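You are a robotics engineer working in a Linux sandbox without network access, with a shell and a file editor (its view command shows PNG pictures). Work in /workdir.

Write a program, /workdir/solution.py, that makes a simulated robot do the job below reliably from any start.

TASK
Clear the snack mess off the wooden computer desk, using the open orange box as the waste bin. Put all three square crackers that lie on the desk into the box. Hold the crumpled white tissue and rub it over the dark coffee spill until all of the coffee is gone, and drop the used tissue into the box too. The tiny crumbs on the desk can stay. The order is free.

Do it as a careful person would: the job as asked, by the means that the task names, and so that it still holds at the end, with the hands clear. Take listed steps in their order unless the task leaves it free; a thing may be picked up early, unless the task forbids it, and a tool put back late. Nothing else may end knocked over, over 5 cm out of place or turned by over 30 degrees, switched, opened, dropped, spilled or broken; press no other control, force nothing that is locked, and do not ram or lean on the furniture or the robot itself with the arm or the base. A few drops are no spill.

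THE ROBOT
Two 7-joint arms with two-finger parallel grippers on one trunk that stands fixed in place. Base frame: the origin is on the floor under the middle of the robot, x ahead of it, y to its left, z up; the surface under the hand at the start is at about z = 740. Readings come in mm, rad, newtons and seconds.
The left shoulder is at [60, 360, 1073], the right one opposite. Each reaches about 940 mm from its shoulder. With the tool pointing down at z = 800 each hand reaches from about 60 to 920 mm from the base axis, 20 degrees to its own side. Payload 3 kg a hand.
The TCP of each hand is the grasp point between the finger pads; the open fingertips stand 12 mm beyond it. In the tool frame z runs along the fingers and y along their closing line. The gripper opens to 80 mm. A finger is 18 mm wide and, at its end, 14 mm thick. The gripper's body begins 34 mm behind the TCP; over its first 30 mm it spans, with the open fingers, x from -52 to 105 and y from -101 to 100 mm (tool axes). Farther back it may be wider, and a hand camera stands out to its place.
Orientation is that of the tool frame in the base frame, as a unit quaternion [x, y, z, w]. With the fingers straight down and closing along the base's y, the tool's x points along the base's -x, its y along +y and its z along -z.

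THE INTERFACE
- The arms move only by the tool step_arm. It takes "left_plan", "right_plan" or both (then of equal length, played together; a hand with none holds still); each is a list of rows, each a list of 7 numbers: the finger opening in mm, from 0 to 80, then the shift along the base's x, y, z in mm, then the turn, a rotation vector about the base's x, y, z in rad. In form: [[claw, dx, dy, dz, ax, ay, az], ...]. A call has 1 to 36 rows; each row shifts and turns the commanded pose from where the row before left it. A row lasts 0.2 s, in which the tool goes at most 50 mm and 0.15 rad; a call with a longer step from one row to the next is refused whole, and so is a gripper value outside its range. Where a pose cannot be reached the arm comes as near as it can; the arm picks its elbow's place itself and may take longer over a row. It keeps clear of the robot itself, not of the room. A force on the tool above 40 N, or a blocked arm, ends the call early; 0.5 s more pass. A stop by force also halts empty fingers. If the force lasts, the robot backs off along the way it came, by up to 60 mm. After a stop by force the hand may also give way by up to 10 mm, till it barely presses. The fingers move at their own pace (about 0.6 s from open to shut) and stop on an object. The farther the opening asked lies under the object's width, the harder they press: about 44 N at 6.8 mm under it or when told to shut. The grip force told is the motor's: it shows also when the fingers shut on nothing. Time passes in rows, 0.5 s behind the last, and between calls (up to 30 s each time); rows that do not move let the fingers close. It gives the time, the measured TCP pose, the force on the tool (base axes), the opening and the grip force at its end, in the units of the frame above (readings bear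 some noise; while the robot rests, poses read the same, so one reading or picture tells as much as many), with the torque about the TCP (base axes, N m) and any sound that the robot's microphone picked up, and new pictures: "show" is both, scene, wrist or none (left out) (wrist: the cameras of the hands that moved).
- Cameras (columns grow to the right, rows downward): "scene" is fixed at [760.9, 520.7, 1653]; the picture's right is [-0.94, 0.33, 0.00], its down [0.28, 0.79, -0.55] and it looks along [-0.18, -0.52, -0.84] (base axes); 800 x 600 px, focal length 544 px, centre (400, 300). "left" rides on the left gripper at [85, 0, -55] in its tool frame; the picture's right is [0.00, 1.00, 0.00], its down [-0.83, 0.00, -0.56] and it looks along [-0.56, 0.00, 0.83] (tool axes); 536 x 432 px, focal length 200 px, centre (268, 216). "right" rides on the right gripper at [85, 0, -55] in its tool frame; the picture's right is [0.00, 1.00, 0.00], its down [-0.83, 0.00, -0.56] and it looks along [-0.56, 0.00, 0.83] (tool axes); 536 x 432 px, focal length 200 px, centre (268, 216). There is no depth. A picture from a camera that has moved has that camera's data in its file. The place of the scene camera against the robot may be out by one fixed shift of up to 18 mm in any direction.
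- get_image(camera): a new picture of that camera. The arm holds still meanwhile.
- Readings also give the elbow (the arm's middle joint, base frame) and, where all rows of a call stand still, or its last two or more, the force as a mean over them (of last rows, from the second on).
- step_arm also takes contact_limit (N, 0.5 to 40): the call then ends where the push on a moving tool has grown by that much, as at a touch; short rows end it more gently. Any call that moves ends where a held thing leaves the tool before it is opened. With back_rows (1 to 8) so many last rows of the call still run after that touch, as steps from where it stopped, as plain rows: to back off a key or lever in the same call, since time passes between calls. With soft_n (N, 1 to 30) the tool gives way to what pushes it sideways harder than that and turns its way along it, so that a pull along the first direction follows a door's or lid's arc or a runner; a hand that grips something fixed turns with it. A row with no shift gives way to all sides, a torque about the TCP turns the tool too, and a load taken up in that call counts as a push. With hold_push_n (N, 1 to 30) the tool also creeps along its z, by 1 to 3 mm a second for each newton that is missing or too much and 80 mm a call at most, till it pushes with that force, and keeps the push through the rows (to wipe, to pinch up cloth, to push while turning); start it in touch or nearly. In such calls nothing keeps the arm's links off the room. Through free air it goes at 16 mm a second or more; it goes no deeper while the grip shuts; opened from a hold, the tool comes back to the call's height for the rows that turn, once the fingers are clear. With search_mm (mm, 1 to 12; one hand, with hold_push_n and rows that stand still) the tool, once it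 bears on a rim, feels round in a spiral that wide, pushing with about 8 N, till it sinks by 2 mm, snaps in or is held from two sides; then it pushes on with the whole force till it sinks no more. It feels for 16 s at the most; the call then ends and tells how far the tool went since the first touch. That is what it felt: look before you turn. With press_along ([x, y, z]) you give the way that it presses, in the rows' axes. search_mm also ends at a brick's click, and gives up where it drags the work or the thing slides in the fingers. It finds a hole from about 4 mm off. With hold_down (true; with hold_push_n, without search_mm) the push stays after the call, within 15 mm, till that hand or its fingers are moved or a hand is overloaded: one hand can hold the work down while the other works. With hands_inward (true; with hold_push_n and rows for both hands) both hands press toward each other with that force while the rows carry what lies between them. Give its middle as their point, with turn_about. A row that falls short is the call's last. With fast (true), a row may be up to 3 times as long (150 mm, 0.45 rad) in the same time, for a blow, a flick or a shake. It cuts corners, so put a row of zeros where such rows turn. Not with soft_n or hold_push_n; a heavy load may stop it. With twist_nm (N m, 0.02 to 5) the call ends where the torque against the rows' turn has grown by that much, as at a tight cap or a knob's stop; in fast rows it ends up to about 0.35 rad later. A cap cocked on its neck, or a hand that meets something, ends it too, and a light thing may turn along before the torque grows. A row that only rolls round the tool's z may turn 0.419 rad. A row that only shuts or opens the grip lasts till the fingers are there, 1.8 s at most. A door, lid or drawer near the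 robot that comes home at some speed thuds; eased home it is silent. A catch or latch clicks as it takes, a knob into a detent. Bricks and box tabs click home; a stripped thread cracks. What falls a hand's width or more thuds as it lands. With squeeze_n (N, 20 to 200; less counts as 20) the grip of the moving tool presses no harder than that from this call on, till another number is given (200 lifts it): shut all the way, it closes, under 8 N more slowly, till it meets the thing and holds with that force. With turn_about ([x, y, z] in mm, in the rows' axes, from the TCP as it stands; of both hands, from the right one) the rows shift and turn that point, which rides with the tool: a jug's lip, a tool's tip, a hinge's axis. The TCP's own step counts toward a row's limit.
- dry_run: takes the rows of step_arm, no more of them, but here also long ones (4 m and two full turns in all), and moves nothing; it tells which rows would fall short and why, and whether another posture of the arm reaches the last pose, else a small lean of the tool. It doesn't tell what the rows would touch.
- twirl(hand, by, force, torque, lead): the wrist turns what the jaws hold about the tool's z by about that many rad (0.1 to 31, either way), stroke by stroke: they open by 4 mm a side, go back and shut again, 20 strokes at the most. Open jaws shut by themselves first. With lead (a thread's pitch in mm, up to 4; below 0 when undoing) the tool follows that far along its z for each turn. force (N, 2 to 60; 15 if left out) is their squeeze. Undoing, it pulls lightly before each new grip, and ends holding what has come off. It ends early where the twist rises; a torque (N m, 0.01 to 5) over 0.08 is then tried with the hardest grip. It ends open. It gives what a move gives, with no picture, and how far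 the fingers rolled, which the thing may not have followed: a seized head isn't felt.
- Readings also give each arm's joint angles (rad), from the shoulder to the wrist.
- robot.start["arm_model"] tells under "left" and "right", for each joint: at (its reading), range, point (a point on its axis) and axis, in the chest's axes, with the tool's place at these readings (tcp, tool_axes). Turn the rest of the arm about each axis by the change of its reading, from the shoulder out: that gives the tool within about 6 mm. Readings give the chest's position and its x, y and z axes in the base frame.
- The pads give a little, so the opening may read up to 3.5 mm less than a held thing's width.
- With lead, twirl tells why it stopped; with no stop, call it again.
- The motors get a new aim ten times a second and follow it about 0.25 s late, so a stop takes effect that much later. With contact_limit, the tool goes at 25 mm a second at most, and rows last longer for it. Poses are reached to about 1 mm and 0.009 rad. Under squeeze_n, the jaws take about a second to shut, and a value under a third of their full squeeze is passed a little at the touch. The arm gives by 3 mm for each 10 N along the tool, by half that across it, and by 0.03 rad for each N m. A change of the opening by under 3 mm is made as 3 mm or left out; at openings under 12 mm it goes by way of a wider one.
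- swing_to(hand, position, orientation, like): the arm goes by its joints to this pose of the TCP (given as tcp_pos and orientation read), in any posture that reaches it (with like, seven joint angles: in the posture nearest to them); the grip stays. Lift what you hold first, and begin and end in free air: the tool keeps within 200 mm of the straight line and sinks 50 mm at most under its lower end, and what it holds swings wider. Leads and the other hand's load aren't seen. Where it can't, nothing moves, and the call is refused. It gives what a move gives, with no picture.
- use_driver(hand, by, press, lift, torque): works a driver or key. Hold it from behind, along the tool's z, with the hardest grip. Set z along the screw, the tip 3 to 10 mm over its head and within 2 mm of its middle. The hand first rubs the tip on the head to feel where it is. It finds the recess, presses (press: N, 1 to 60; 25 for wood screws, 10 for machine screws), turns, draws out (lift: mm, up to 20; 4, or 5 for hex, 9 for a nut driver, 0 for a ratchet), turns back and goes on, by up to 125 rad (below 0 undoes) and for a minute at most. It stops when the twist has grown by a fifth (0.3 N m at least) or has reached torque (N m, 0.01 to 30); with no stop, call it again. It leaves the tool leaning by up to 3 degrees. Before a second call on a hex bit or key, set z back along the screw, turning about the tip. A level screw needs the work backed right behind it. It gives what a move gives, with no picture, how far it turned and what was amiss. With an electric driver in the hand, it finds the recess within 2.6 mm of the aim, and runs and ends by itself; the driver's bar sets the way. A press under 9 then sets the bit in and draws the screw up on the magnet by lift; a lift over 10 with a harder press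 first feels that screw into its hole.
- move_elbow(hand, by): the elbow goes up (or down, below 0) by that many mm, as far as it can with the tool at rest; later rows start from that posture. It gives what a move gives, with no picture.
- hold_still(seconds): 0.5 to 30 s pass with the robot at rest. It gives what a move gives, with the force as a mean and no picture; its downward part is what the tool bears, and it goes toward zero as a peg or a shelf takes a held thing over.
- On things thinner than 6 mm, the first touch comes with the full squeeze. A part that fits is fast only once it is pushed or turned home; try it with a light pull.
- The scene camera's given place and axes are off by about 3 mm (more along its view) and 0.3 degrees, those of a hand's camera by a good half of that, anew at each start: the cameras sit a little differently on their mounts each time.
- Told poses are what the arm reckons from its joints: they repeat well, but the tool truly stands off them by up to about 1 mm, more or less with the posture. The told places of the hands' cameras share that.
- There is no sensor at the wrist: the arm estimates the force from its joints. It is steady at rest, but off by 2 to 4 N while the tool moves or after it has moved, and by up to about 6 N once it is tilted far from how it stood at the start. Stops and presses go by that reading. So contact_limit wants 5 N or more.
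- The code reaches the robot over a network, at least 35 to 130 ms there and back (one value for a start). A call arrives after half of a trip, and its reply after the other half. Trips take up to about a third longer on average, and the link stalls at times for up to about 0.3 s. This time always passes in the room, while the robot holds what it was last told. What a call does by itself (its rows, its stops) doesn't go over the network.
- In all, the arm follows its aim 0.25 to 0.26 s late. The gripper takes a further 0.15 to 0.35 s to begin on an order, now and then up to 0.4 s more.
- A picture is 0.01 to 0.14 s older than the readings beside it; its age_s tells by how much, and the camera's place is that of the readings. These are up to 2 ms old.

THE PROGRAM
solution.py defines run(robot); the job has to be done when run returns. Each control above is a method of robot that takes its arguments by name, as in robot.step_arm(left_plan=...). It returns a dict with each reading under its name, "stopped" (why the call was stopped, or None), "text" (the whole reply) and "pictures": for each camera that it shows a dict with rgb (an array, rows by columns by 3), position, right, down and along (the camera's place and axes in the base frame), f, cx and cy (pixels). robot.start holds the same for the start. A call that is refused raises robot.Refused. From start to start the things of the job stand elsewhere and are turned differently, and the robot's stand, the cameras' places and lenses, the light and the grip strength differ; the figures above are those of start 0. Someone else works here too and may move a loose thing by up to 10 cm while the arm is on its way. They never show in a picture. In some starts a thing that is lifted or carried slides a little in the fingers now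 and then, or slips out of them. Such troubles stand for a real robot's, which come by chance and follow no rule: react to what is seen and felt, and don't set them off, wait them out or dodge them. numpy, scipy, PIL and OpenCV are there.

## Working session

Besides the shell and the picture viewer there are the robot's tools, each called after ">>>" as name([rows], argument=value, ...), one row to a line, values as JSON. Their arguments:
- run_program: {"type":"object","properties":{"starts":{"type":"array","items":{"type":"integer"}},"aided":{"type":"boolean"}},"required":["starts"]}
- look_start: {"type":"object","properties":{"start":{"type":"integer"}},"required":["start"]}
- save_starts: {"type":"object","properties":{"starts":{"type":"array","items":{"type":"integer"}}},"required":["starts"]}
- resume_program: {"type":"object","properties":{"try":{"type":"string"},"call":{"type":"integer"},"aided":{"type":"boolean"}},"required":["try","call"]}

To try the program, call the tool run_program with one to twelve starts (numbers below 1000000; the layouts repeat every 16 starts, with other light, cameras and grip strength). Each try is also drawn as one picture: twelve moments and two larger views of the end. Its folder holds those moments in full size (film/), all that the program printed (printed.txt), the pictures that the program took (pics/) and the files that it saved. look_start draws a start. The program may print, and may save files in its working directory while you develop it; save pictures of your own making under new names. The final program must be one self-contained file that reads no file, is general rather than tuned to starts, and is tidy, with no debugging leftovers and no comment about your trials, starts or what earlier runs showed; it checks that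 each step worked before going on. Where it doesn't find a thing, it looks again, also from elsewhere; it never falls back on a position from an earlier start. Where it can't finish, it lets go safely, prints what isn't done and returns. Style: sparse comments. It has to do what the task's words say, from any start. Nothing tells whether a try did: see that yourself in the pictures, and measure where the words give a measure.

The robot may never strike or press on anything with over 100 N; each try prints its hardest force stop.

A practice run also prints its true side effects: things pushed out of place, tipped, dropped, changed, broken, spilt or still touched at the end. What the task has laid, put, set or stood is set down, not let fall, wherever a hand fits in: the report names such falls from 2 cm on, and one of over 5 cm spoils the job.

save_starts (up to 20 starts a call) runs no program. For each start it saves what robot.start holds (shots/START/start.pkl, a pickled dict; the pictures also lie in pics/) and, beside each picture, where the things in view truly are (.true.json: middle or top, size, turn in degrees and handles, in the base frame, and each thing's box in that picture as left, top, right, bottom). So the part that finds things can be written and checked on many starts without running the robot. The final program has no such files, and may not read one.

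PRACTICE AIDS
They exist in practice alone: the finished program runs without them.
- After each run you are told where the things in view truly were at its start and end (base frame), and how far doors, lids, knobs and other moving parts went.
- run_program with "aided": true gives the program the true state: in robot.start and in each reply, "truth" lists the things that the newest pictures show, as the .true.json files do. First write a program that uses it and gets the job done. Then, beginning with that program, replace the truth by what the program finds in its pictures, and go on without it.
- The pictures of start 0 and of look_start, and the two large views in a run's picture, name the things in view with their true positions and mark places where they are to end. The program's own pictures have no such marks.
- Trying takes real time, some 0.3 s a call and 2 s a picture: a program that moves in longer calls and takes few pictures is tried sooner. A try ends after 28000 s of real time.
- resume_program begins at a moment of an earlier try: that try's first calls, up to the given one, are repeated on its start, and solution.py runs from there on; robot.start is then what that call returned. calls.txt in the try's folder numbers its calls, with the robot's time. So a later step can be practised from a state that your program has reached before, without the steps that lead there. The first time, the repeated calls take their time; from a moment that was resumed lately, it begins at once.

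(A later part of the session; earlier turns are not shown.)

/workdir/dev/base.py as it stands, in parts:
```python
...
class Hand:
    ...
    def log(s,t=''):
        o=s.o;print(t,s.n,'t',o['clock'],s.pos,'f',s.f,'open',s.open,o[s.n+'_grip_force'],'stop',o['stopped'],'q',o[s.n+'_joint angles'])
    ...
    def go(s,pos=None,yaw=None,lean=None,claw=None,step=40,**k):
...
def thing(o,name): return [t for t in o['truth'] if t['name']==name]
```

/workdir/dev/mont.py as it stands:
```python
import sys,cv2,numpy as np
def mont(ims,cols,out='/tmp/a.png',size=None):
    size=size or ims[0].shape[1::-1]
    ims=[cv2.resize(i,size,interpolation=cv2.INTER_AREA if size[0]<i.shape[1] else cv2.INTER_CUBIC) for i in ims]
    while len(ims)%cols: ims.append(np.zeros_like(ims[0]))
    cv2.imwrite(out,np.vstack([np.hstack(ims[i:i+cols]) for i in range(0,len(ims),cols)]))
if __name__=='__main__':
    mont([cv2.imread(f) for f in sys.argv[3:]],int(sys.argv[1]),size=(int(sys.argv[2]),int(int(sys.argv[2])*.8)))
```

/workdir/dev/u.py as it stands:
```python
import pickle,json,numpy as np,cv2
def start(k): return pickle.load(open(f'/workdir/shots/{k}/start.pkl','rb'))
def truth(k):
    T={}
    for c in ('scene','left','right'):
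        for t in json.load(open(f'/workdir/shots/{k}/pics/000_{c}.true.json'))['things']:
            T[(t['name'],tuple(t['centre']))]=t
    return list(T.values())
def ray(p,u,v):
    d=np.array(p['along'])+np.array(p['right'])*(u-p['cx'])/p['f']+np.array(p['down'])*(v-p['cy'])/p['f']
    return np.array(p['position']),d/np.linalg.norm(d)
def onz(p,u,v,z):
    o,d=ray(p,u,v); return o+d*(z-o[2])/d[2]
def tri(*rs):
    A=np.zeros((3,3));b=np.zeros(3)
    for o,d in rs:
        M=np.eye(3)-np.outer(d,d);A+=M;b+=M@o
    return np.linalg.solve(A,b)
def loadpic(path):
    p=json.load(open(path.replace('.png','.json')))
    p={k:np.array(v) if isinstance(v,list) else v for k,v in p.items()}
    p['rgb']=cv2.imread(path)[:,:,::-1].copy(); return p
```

View /tmp/a.png

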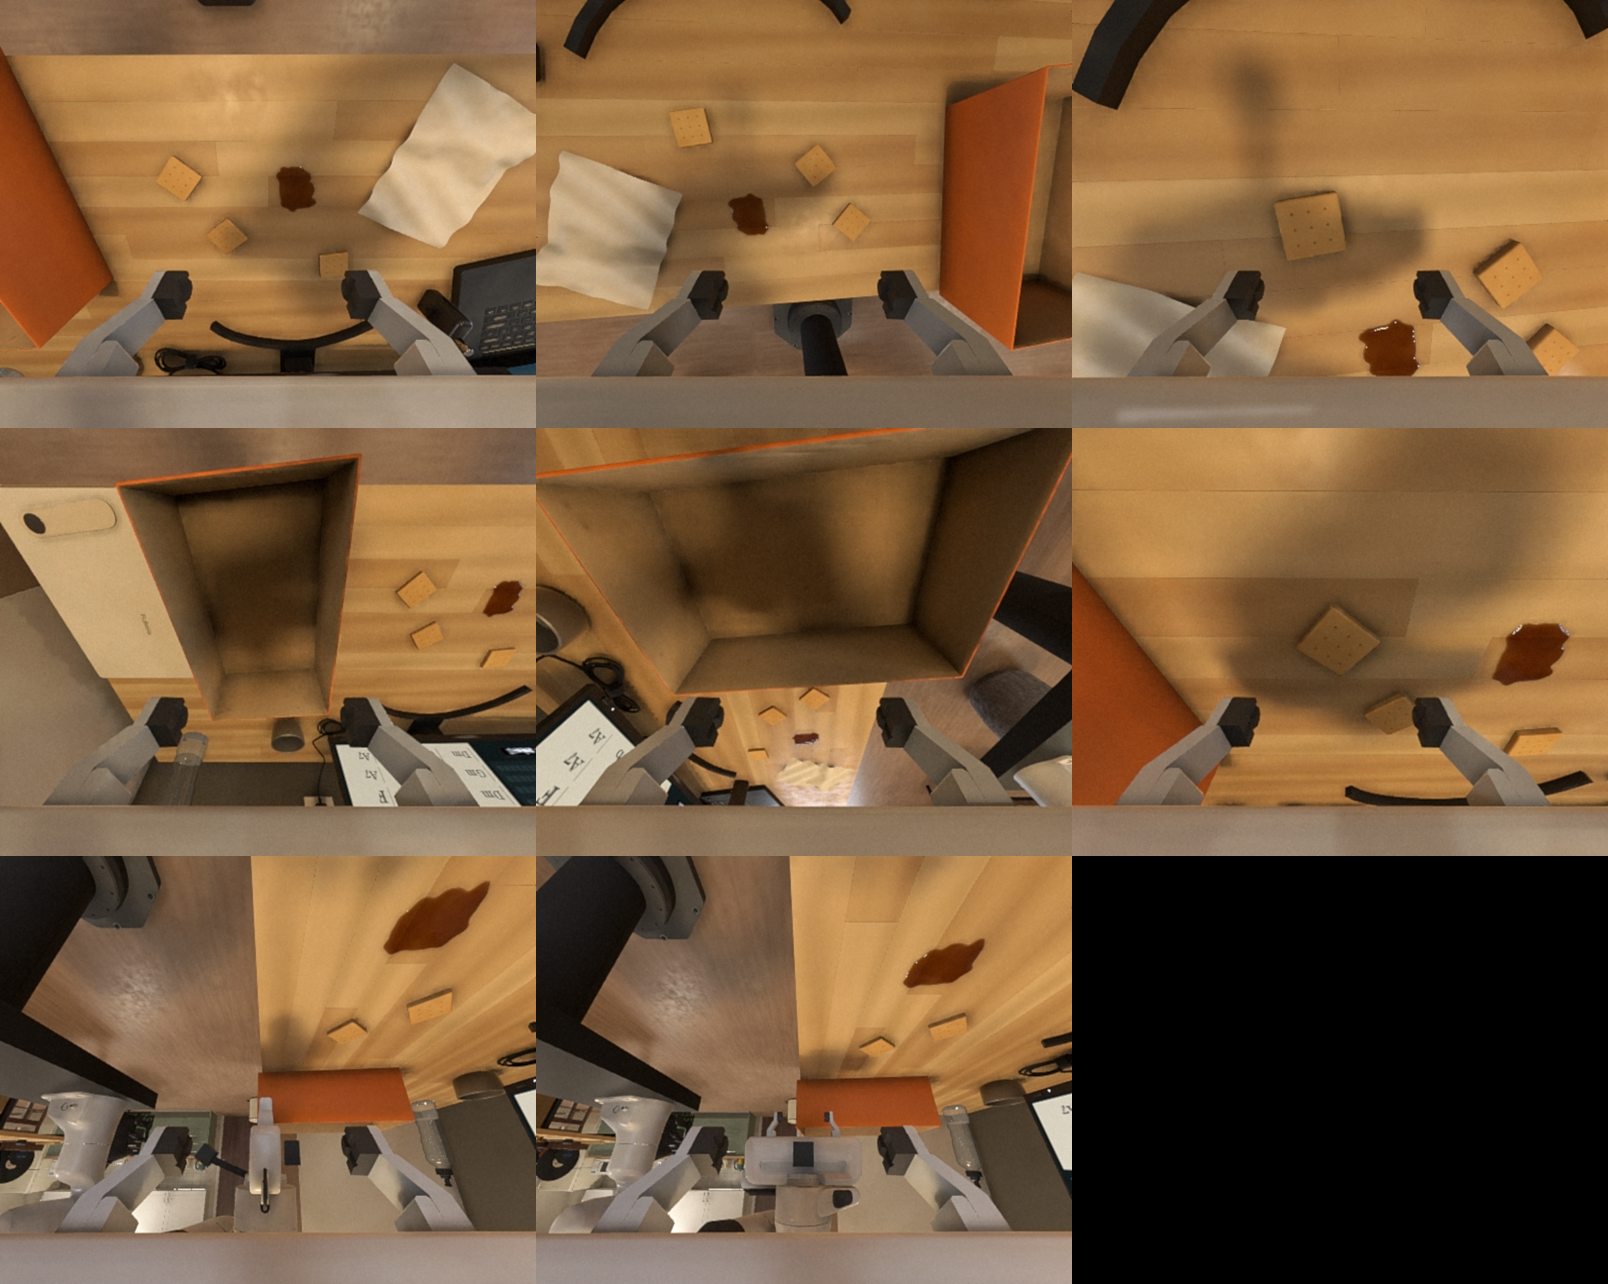

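```bash
cd /workdir; python3 -c "
import sys;sys.path.insert(0,'dev')
from u import *
from mont import mont
def plane(p,o,a,b,us,vs):
    U,V=np.meshgrid(us,vs);P=o+U[...,None]*a+V[...,None]*b-p['position']
    z=P@p['along'];return cv2.remap(p['rgb'],(p['cx']-.5+p['f']*(P@p['right'])/z).astype('f4'),(p['cy']-.5+p['f']*(P@p['down'])/z).astype('f4'),cv2.INTER_CUBIC)
ims=[]
for f,y in(('018',-50.3+10),('021',-50.3+35)):
    p=loadpic(f'runs/002_start0/pics/{f}_left.png')
    im=plane(p,np.array([598.3,y,850.8]),np.array([-1,0,0]),np.array([0,0,1]),np.arange(-130,130,.4),np.arange(200,-30,-.4))[:,:,::-1].copy()
    for x in range(-120,130,20):
        u=int((x+130)/.4);cv2.line(im,(u,0),(u,12),(0,255,0));cv2.putText(im,str(x),(u-10,24),0,.35,(0,255,0))
        for z in range(-20,200,20): cv2.circle(im,(u,int((200-z)/.4)),1,(0,255,0),-1)
    for z in range(-20,200,20):cv2.putText(im,str(z),(0,int((200-z)/.4)),0,.35,(0,255,0))
    ims.append(im)
mont(ims,2)
"
```

```text
(no output)
```

View /tmp/a.png

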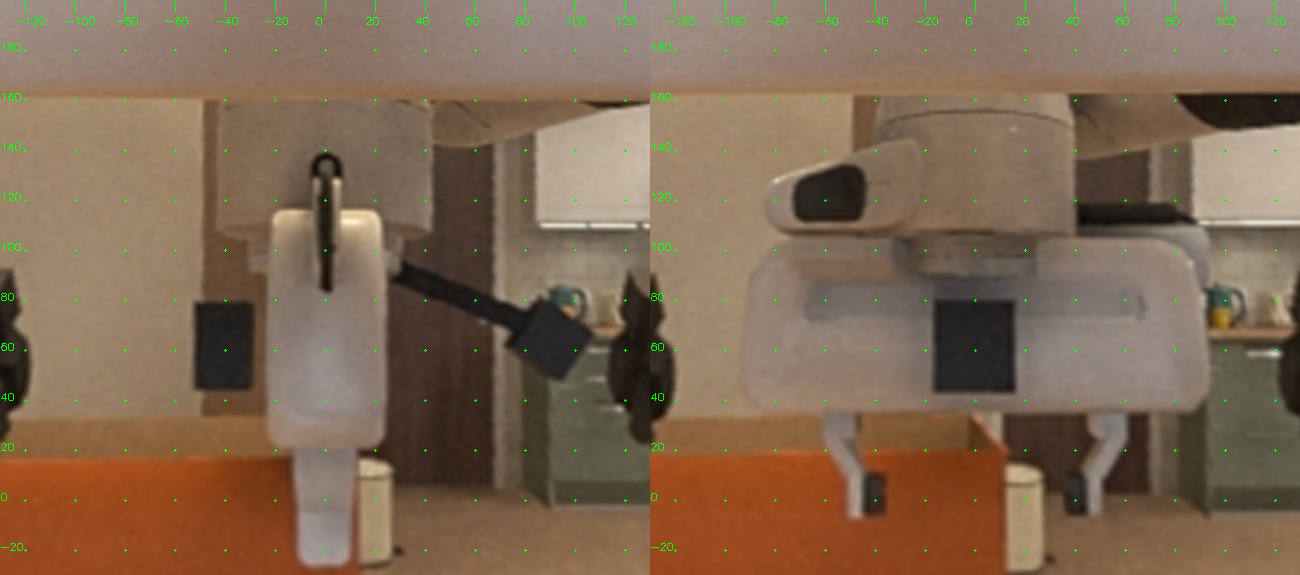

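```bash
cd /workdir; cat > dev/e2.py <<'E'
def run(robot):
    L=Hand(robot,'left');R=Hand(robot,'right')
    def tis():
        print([{k:v for k,v in t.items() if k in('centre','corners','top_z','lies_open')} for t in thing(L.o,'crumpled tissue')])
    R.go([450,-300,1100])
    L.go([716,382,850],claw=60);L.go([716,382,775],show='wrist');L.log()
    L.go([716,382,740],contact_limit=5);L.log('touch')
    L.rows([[60,0,0,0,0,0,0]]*4,hold_push_n=4);L.log('push')
    L.rows([[c,0,0,0,0,0,0] for c in (50,40,30,20,10,0,0,0,0,0)],hold_push_n=4,show='both');L.claw=0;L.log('pinch');tis()
    L.go(L.pos+[0,0,150],step=20,show='both');L.log('lift');tis()
    L.go([725,172,880],step=30,show='both');L.log('over');tis()
    L.go([725,172,775],step=20,show='both');L.log('down');tis()
    L.go([725,172,740],contact_limit=5);L.log('touch')
    rows=[[0,0,0,0,0,0,0]]*3+[[0,10,0,0,0,0,0]]*3+[[0,-10,0,0,0,0,0]]*6+[[0,10,0,0,0,0,0]]*3
    L.rows(rows,hold_push_n=5,show='both');L.log('wipe');tis()
    L.go(L.pos+[0,0,130],step=20);L.go([650,350,900],show='both');L.log('lift');tis()
    print(L.o['text'][-500:])
E
cat dev/base.py dev/e2.py > solution.py
```

```text
(no output)
```

>>> run_program(starts=[0], aided=true)

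```text
start 0: the program ran to its end; ended at 42 s after 13 calls; force stops 0; side effects: tissue is still touched; picture: runs/003_start0/film.png
truly, at the start (base frame, mm): cracker middle [724.0, 36.0, 744.0], turned 141.0 degrees; shoe box middle [744.0, -210.0, 798.0], turned 5.0 degrees; cracker middle [810.0, 91.0, 744.0], turned -141.0 degrees; cracker middle [861.0, 253.0, 744.0], turned 98.0 degrees; crumpled tissue middle [716.0, 382.0, 745.0], its own corners [[599.0, 351.0, 742.0], [775.0, 278.0, 741.0], [835.0, 414.0, 740.0], [656.0, 486.0, 747.0]], 98% lying open; white laptop lid middle [745.0, -440.0, 754.0], turned to -0.0 degrees (shut 0.0, open 110.0); white laptop middle [750.0, -440.0, 745.0], turned 180.0 degrees
truly, at the end (base frame, mm): cracker middle [724.0, 36.0, 744.0], turned 141.0 degrees; shoe box middle [744.0, -210.0, 798.0], turned 5.0 degrees; cracker middle [810.0, 91.0, 744.0], turned -141.0 degrees; cracker middle [861.0, 253.0, 744.0], turned 98.0 degrees; crumpled tissue middle [652.0, 351.0, 896.0], its own corners [[595.0, 274.0, 932.0], [704.0, 295.0, 867.0], [717.0, 433.0, 883.0], [607.0, 419.0, 920.0]], 51% lying open; black vape middle [934.0, 422.0, 784.0], turned -10.0 degrees; monitor middle [1059.0, 238.0, 943.0], turned -88.0 degrees; black laptop middle [928.0, 648.0, 748.0], turned -74.0 degrees
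truly, parts that move: white laptop lid turns from 0 (shut) to 110 (open) degrees: -0 at the start, -0 to -0 on the way, -0 at the end; black laptop lid turns from 0 (shut) to 110 (open) degrees: 94 at the start, 94 to 94 on the way, 94 at the end; monitor power key slides from 0 (shut) to 2 (open) mm: -0 at the start, -0 to -0 on the way, -0 at the end
[{'centre': [717.0, 383.0, 753.0], 'corners': [[767.0, 473.0, 758.0], [658.0, 444.0, 775.0], [675.0, 304.0, 780.0], [782.0, 329.0, 740.0]], 'top_z': 788.0, 'lies_open': 0.54}]
lift left t 28.6 [715.7 382.2 901.6] f [-1.3  1.3  0.4] open 2.3 6.0 stop None q [-0.023, 0.52, -0.01, 1.787, 0.002, 0.838, -0.035]
[{'centre': [717.0, 383.0, 898.0], 'corners': [[779.0, 468.0, 893.0], [666.0, 450.0, 921.0], [665.0, 305.0, 934.0], [775.0, 327.0, 871.0]], 'top_z': 934.0, 'lies_open': 0.54}]
over left t 30.8 [725.7 172.5 880.3] f [-1.4  0.1  0. ] open 2.3 6.2 stop None q [0.236, 0.653, 0.045, 1.625, -0.031, 0.86, 0.291]
[{'centre': [727.0, 173.0, 877.0], 'corners': [[789.0, 259.0, 871.0], [677.0, 241.0, 900.0], [674.0, 96.0, 913.0], [786.0, 117.0, 852.0]], 'top_z': 913.0, 'lies_open': 0.54}]
down left t 32.6 [724.9 171.3 775.4] f [-0.8  0.6  1.8] open 2.3 5.9 stop None q [0.246, 0.846, 0.035, 1.587, -0.044, 0.714, 0.302]
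[{'centre': [726.0, 172.0, 772.0], 'corners': [[788.0, 258.0, 767.0], [676.0, 239.0, 796.0], [673.0, 95.0, 807.0], [785.0, 116.0, 747.0]], 'top_z': 807.0, 'lies_open': 0.54}]
touch left t 34.5 [725.3 171.4 753.5] f [-1.3  1.5  1.4] open 2.3 5.7 stop stopped in row 1 (left hand): the force on the tool changed by as much as was asked; the commanded pose now lies on the row's line, as far along as the tool got q [0.248, 0.892, 0.033, 1.573, -0.045, 0.674, 0.302]
wipe left t 38.0 [725.  171.6 753.3] f [-5.7 -0.3  6.1] open 2.3 5.8 stop None q [0.248, 0.892, 0.033, 1.573, -0.044, 0.674, 0.3]
[{'centre': [725.0, 172.0, 752.0], 'corners': [[784.0, 259.0, 758.0], [668.0, 235.0, 772.0], [681.0, 94.0, 779.0], [784.0, 121.0, 740.0]], 'top_z': 787.0, 'lies_open': 0.51}]
lift left t 41.5 [650.2 349.5 900.4] f [-0.8 -0.1  0.7] open 2.3 5.6 stop None q [0.023, 0.353, -0.005, 2.065, 0.009, 0.728, 0.012]
[{'centre': [652.0, 351.0, 896.0], 'corners': [[717.0, 433.0, 883.0], [607.0, 419.0, 920.0], [595.0, 274.0, 932.0], [704.0, 295.0, 866.0]], 'top_z': 932.0, 'lies_open': 0.51}]
1341.0]
right_tcp_pos: [449.8, -300.1, 1099.6]
right_orientation: [0.0, 1.0, 0.0, -0.001]
right_contact_force: [0.3, -0.3, -0.3]
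right_torque: [0.12, -0.09, 0.06]
right_opening: 80.0
right_grip_force: 0.0
right_joint angles: [0.175, -0.494, -0.019, 2.491, -0.009, 1.147, 0.161]
right_elbow: [-16.1, -375.0, 1389.9]
left joints allow a turn about the tool's z of: [4.189, -2.618]
chest position: [-0.0, -0.2, 1073.0]
chest axes: [[1.0, 0.0001, -0.0001], [-0.0001, 1.0, 0.0001], [0.0001, -0.0001, 1.0]]
```

```bash
cd /workdir; d=$(ls -d runs/* | tail -1); cut -c1-200 $d/printed.txt | head -20; python3 dev/mont.py 4 400 $(ls $d/pics/*png | grep -v /000)
```

```text
 left t 5.3 [716.2 382.9 774.8] f [-1.4  1.4 -0.6] open 60.0 0.0 stop None q [-0.028, 0.761, -0.007, 1.759, 0.007, 0.62, -0.038]
touch left t 7.1 [715.9 382.8 753.5] f [-1.1  1.5  1.7] open 60.0 0.1 stop stopped in row 1 (left hand): the force on the tool changed by as much as was asked; the commanded pose now lies on the row's
push left t 8.5 [716.1 382.7 753.4] f [-2.5  1.7  3.4] open 60.0 0.1 stop None q [-0.028, 0.806, -0.007, 1.744, 0.009, 0.59, -0.038]
pinch left t 26.4 [716.1 382.2 753.2] f [-1.3 -0.3  3.6] open 2.3 5.8 stop None q [-0.028, 0.805, -0.007, 1.747, 0.007, 0.585, -0.038]
[{'centre': [717.0, 383.0, 753.0], 'corners': [[767.0, 473.0, 758.0], [658.0, 444.0, 775.0], [675.0, 304.0, 780.0], [782.0, 329.0, 740.0]], 'top_z': 788.0, 'lies_open': 0.54}]
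lift left t 28.6 [715.7 382.2 901.6] f [-1.3  1.3  0.4] open 2.3 6.0 stop None q [-0.023, 0.52, -0.01, 1.787, 0.002, 0.838, -0.035]
[{'centre': [717.0, 383.0, 898.0], 'corners': [[779.0, 468.0, 893.0], [666.0, 450.0, 921.0], [665.0, 305.0, 934.0], [775.0, 327.0, 871.0]], 'top_z': 934.0, 'lies_open': 0.54}]
over left t 30.8 [725.7 172.5 880.3] f [-1.4  0.1  0. ] open 2.3 6.2 stop None q [0.236, 0.653, 0.045, 1.625, -0.031, 0.86, 0.291]
[{'centre': [727.0, 173.0, 877.0], 'corners': [[789.0, 259.0, 871.0], [677.0, 241.0, 900.0], [674.0, 96.0, 913.0], [786.0, 117.0, 852.0]], 'top_z': 913.0, 'lies_open': 0.54}]
down left t 32.6 [724.9 171.3 775.4] f [-0.8  0.6  1.8] open 2.3 5.9 stop None q [0.246, 0.846, 0.035, 1.587, -0.044, 0.714, 0.302]
[{'centre': [726.0, 172.0, 772.0], 'corners': [[788.0, 258.0, 767.0], [676.0, 239.0, 796.0], [673.0, 95.0, 807.0], [785.0, 116.0, 747.0]], 'top_z': 807.0, 'lies_open': 0.54}]
touch left t 34.5 [725.3 171.4 753.5] f [-1.3  1.5  1.4] open 2.3 5.7 stop stopped in row 1 (left hand): the force on the tool changed by as much as was asked; the commanded pose now lies on the row's
wipe left t 38.0 [725.  171.6 753.3] f [-5.7 -0.3  6.1] open 2.3 5.8 stop None q [0.248, 0.892, 0.033, 1.573, -0.044, 0.674, 0.3]
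[{'centre': [725.0, 172.0, 752.0], 'corners': [[784.0, 259.0, 758.0], [668.0, 235.0, 772.0], [681.0, 94.0, 779.0], [784.0, 121.0, 740.0]], 'top_z': 787.0, 'lies_open': 0.51}]
lift left t 41.5 [650.2 349.5 900.4] f [-0.8 -0.1  0.7] open 2.3 5.6 stop None q [0.023, 0.353, -0.005, 2.065, 0.009, 0.728, 0.012]
[{'centre': [652.0, 351.0, 896.0], 'corners': [[717.0, 433.0, 883.0], [607.0, 419.0, 920.0], [595.0, 274.0, 932.0], [704.0, 295.0, 866.0]], 'top_z': 932.0, 'lies_open': 0.51}]
1341.0]
right_tcp_pos: [449.8, -300.1, 1099.6]
right_orientation: [0.0, 1.0, 0.0, -0.001]
right_contact_force: [0.3, -0.3, -0.3]
```

View /tmp/a.png

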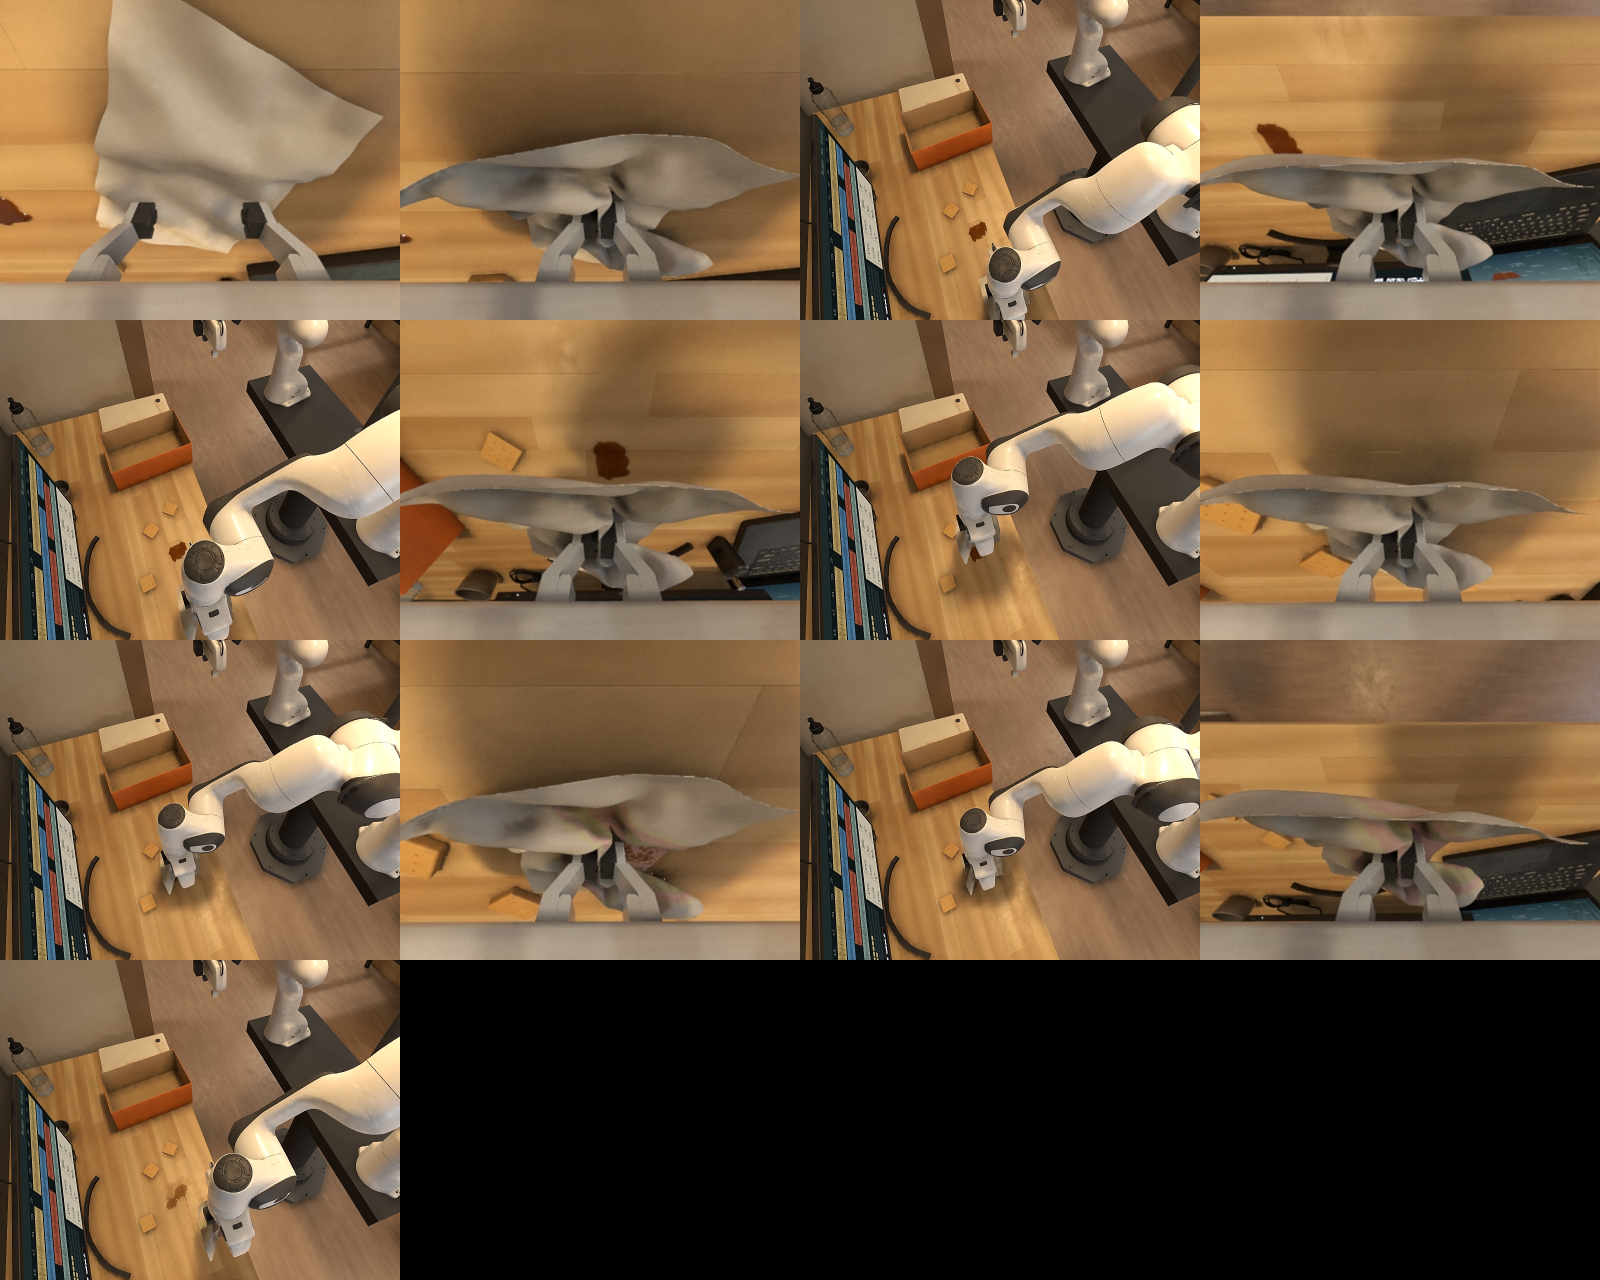

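```bash
cd /workdir; d=$(ls -d runs/* | tail -1); ls -l --time-style=full-iso $d $d/pics | awk '{print $7,$9}' | grep -v json | tr '\n' ' '; python3 -c "
import sys;sys.path.insert(0,'dev')
from u import *
from mont import mont
import glob
f=sorted(glob.glob('$d/pics/*scene.png'));g=sorted(glob.glob('$d/pics/*left.png'))
mont([cv2.imread(f[0])[380:500,290:440],cv2.imread(f[-1])[380:500,290:440],cv2.imread(g[-2])[150:350,150:400]],3,size=(500,400))"
```

```text
    00:00:00.000000000 calls.txt 04:53:17.834357550 film 00:00:00.000000000 film.png 04:52:50.950800747 pics 04:52:50.970356568 printed.txt 04:49:17.474348765 solution.py       00:00:00.000000000 000_left.png 00:00:00.000000000 000_right.png 00:00:00.000000000 000_scene.png 00:00:00.000000000 003_left.png 00:00:00.000000000 007_left.png 00:00:00.000000000 007_scene.png 00:00:00.000000000 008_left.png 00:00:00.000000000 008_scene.png 00:00:00.000000000 009_left.png 00:00:00.000000000 009_scene.png 00:00:00.000000000 010_left.png 00:00:00.000000000 010_scene.png 00:00:00.000000000 012_left.png 00:00:00.000000000 012_scene.png 00:00:00.000000000 014_left.png 00:00:00.000000000 014_scene.png 
```

View /tmp/a.png

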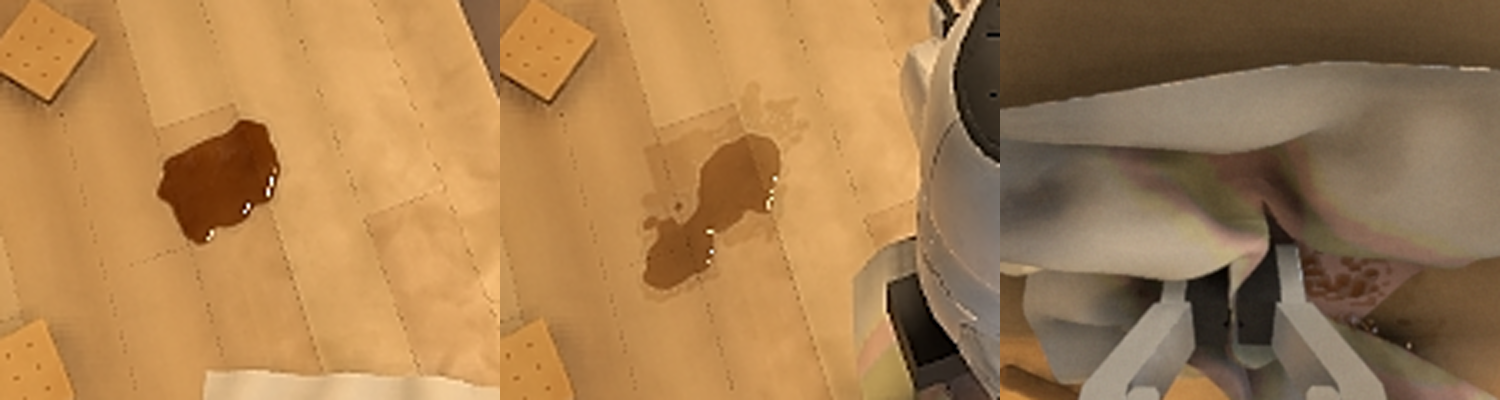

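```bash
cd /workdir; cat runs/003_start0/calls.txt | tr '\n' ';'; cat > dev/e3.py <<'E'
import time
def run(robot):
    L=Hand(robot,'left');R=Hand(robot,'right');L.claw=0
    C=np.array([725,172.])
    def path(pts,push,step=15):
        rows=[];p=L.pos[:2].copy()
        for q in pts:
            n=int(np.ceil(np.linalg.norm(q-p)/step))
            if n:rows+=[[0,*((q-p)/n),0,0,0,0]]*n
            p=q
        for i in range(0,len(rows),36):
            L.rows(rows[i:i+36],hold_push_n=push);L.log('wipe')
    def look():
        L.go(L.pos+[0,0,130],step=30);L.go([760,172,870],show='wrist');L.go([600,380,900]);robot.get_image(camera='scene');L.log('look')
        print('real',time.time(),time.monotonic())
    for k in range(3):
        L.go([*C,860]);L.go([*C,765]);L.go([*C,740],contact_limit=5)
        pts=[]
        for i,o in enumerate(np.arange(-36,37,12)):
            s=(-1)**i
            pts+=[C+(np.array([o,-40*s]) if k%2==0 else np.array([-40*s,o])),C+(np.array([o,40*s]) if k%2==0 else np.array([40*s,o]))]
        path(pts,6)
        look()
E
cat dev/base.py dev/e3.py > solution.py
```

```text
1 1.8 s step_arm;2 4.3 s step_arm;3 5.3 s step_arm;4 7.1 s step_arm;5 8.5 s step_arm;6 26.4 s step_arm;7 28.6 s step_arm;8 30.8 s step_arm;9 32.6 s step_arm;10 34.5 s step_arm;11 38.0 s step_arm;12 40.0 s step_arm;13 41.5 s step_arm;
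```

>>> resume_program(try="003_start0", call=8)

```text
start 0: the program ran to its end; ended at 92 s after 27 calls; force stops 0; side effects: tissue is still touched; picture: runs/004_start0/film.png
truly, at the start (base frame, mm): cracker middle [724.0, 36.0, 744.0], turned 141.0 degrees; shoe box middle [744.0, -210.0, 798.0], turned 5.0 degrees; cracker middle [810.0, 91.0, 744.0], turned -141.0 degrees; cracker middle [861.0, 253.0, 744.0], turned 98.0 degrees; crumpled tissue middle [716.0, 382.0, 745.0], its own corners [[599.0, 351.0, 742.0], [775.0, 278.0, 741.0], [835.0, 414.0, 740.0], [656.0, 486.0, 747.0]], 98% lying open; white laptop lid middle [745.0, -440.0, 754.0], turned to -0.0 degrees (shut 0.0, open 110.0); white laptop middle [750.0, -440.0, 745.0], turned 180.0 degrees
truly, at the end (base frame, mm): cracker middle [724.0, 36.0, 744.0], turned 141.0 degrees; shoe box middle [744.0, -210.0, 798.0], turned 5.0 degrees; cracker middle [811.0, 91.0, 744.0], turned -141.0 degrees; cracker middle [861.0, 253.0, 744.0], turned 98.0 degrees; crumpled tissue middle [599.0, 382.0, 888.0], its own corners [[534.0, 308.0, 923.0], [626.0, 363.0, 847.0], [658.0, 417.0, 853.0], [566.0, 450.0, 922.0]], 41% lying open; black vape middle [934.0, 422.0, 784.0], turned -10.0 degrees
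truly, parts that move: white laptop lid turns from 0 (shut) to 110 (open) degrees: -0 at the start, -0 to -0 on the way, -0 at the end; black laptop lid turns from 0 (shut) to 110 (open) degrees: 94 at the start, 94 to 94 on the way, 94 at the end; monitor power key slides from 0 (shut) to 2 (open) mm: -0 at the start, -0 to -0 on the way, -0 at the end
wipe left t 41.9 [737.6 182.5 753.4] f [-0.6 -3.3  5.1] open 2.3 5.7 stop None q [0.225, 0.916, 0.035, 1.525, -0.035, 0.695, 0.271]
wipe left t 45.7 [762.3 209.4 753.2] f [-1.2 -3.2  5.2] open 2.3 5.4 stop None q [0.185, 0.967, 0.031, 1.426, -0.031, 0.742, 0.223]
look left t 50.2 [599.5 381.2 899.4] f [-1.2  1.5  0.3] open 2.3 6.2 stop None q [-0.023, 0.23, -0.017, 2.26, 0.016, 0.648, -0.054]
real 1798347550.8865173 1804.362007881
wipe left t 62.5 [736.5 182.2 753.1] f [-4.5  0.4  7. ] open 2.3 6.2 stop None q [0.223, 0.915, 0.038, 1.527, -0.042, 0.698, 0.278]
wipe left t 66.3 [763.  206.4 753.1] f [-5.3  1.7  7.3] open 2.3 6.0 stop None q [0.185, 0.976, 0.035, 1.41, -0.037, 0.756, 0.232]
look left t 70.7 [598.4 379.8 899.9] f [-0.6  1.9 -0.1] open 2.3 5.8 stop None q [-0.026, 0.229, -0.01, 2.262, 0.012, 0.649, -0.051]
real 1798347663.5032399 1916.978728659
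wipe left t 83.3 [737.7 182.7 753.2] f [-0.7 -2.8  8.4] open 2.3 6.0 stop None q [0.218, 0.916, 0.042, 1.525, -0.045, 0.696, 0.276]
wipe left t 87.1 [761.9 210.  753.3] f [-2.8 -1.5  6.6] open 2.3 6.4 stop None q [0.178, 0.967, 0.038, 1.426, -0.04, 0.745, 0.227]
look left t 91.7 [599.2 379.7 900.1] f [-0.4 -0.4  0.1] open 2.3 5.3 stop None q [-0.03, 0.23, -0.009, 2.258, 0.012, 0.651, -0.049]
real 1798347770.4407718 2023.916261145
```

```bash
cd /workdir; d=$(ls -d runs/* | tail -1); ls $d/pics | grep png | tr '\n' ' '; python3 -c "
import sys;sys.path.insert(0,'dev')
from u import *
from mont import mont
import glob
f=sorted(glob.glob('$d/pics/*scene.png'));g=sorted(glob.glob('$d/pics/*left.png'))
mont([cv2.imread(x)[360:520,260:460] for x in f[-3:]]+[cv2.imread(x) for x in g[-3:]],3,size=(500,400))"
```

```text
011_left.png 011_scene.png 020_left.png 022_scene.png 031_left.png 033_scene.png 042_left.png 044_scene.png 
```

View /tmp/a.png

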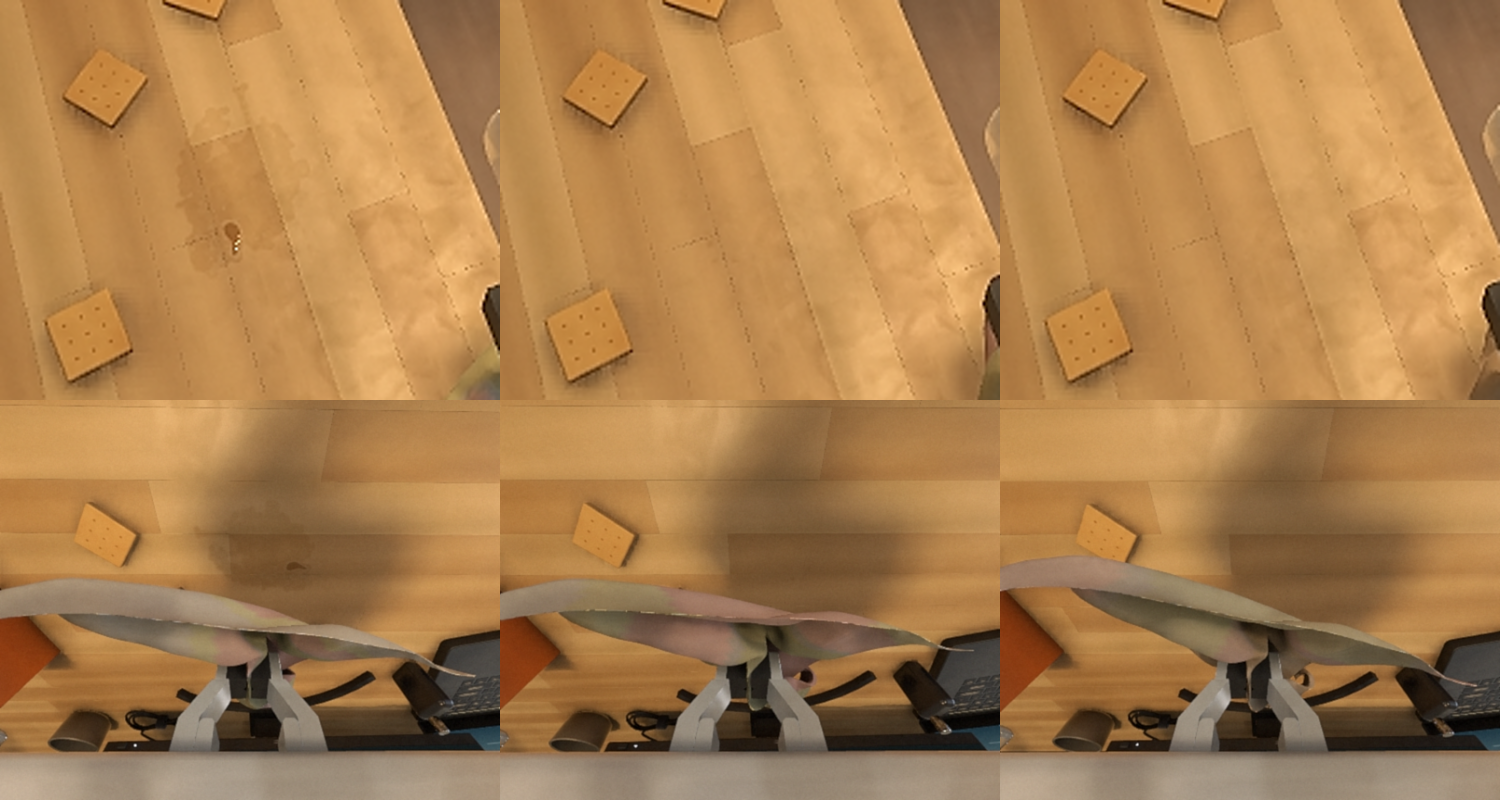

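```bash
cd /workdir; python3 -c "
import sys;sys.path.insert(0,'dev')
from u import *
from mont import mont
import glob
f=['runs/003_start0/pics/000_scene.png']+sorted(glob.glob('runs/004_start0/pics/*scene.png'))[-3:]
I=[np.log(cv2.GaussianBlur(cv2.imread(x).astype('f4'),(0,0),1.0)+2)[360:520,260:460] for x in f]
def d(a,b):
    x=a-b;x-=cv2.medianBlur(np.clip(x*300+128,0,255).astype('u1'),71)/300.-128/300
    return np.clip(128+x*900,0,255).astype('u1')
mont([d(I[1],I[0]),d(I[2],I[0]),d(I[3],I[0]),d(I[1],I[3]),d(I[2],I[3])],3,size=(500,400))"
```

```text
(no output)
```

View /tmp/a.png

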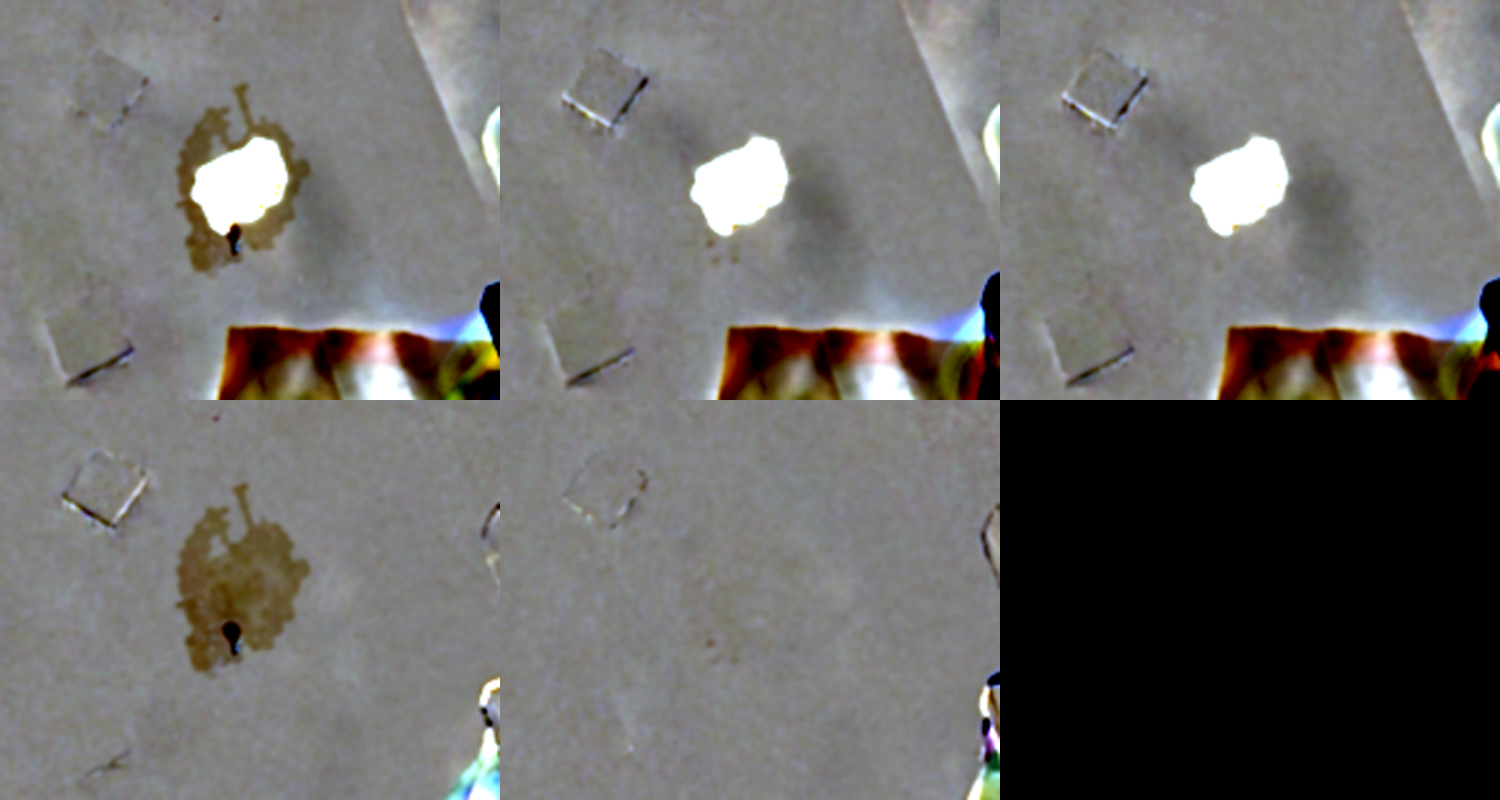

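```bash
cd /workdir; cat >> dev/u.py <<'E'
def top(p,z,x0,x1,y0,y1,s=1.):
    X,Y=np.meshgrid(np.arange(x0,x1,s),np.arange(y0,y1,s),indexing='ij')
    P=np.stack([X,Y,np.full_like(X,z)],-1)-p['position'];d=P@p['along']
    return cv2.remap(p['rgb'],(p['cx']-.5+p['f']*(P@p['right'])/d).astype('f4'),(p['cy']-.5+p['f']*(P@p['down'])/d).astype('f4'),cv2.INTER_CUBIC)
E
python3 -c "
import sys;sys.path.insert(0,'dev')
from u import *
from mont import mont
ims=[]
for p in [loadpic('runs/002_start0/pics/004_left.png'),loadpic('runs/002_start0/pics/012_right.png'),start(11)['pictures']['scene'],start(15)['pictures']['scene']]:
    t=top(p,748,560,940,-150,350);l=np.log(cv2.GaussianBlur(t.astype('f4'),(0,0),1)+3)
    ims.append(t[:,:,::-1])
    for c,g in((l[...,0]-l[...,1],900),(l[...,1]-l[...,2],400)):
        print(np.median(c).round(2),end=' ')
        ims.append(cv2.cvtColor(np.clip(128+g*(c-np.median(c)),0,255).astype('u1'),cv2.COLOR_GRAY2BGR))
mont(ims,3,size=(450,342))"
```

```text
0.31 0.53 0.29 0.51 0.17 0.44 0.29 0.52 
```

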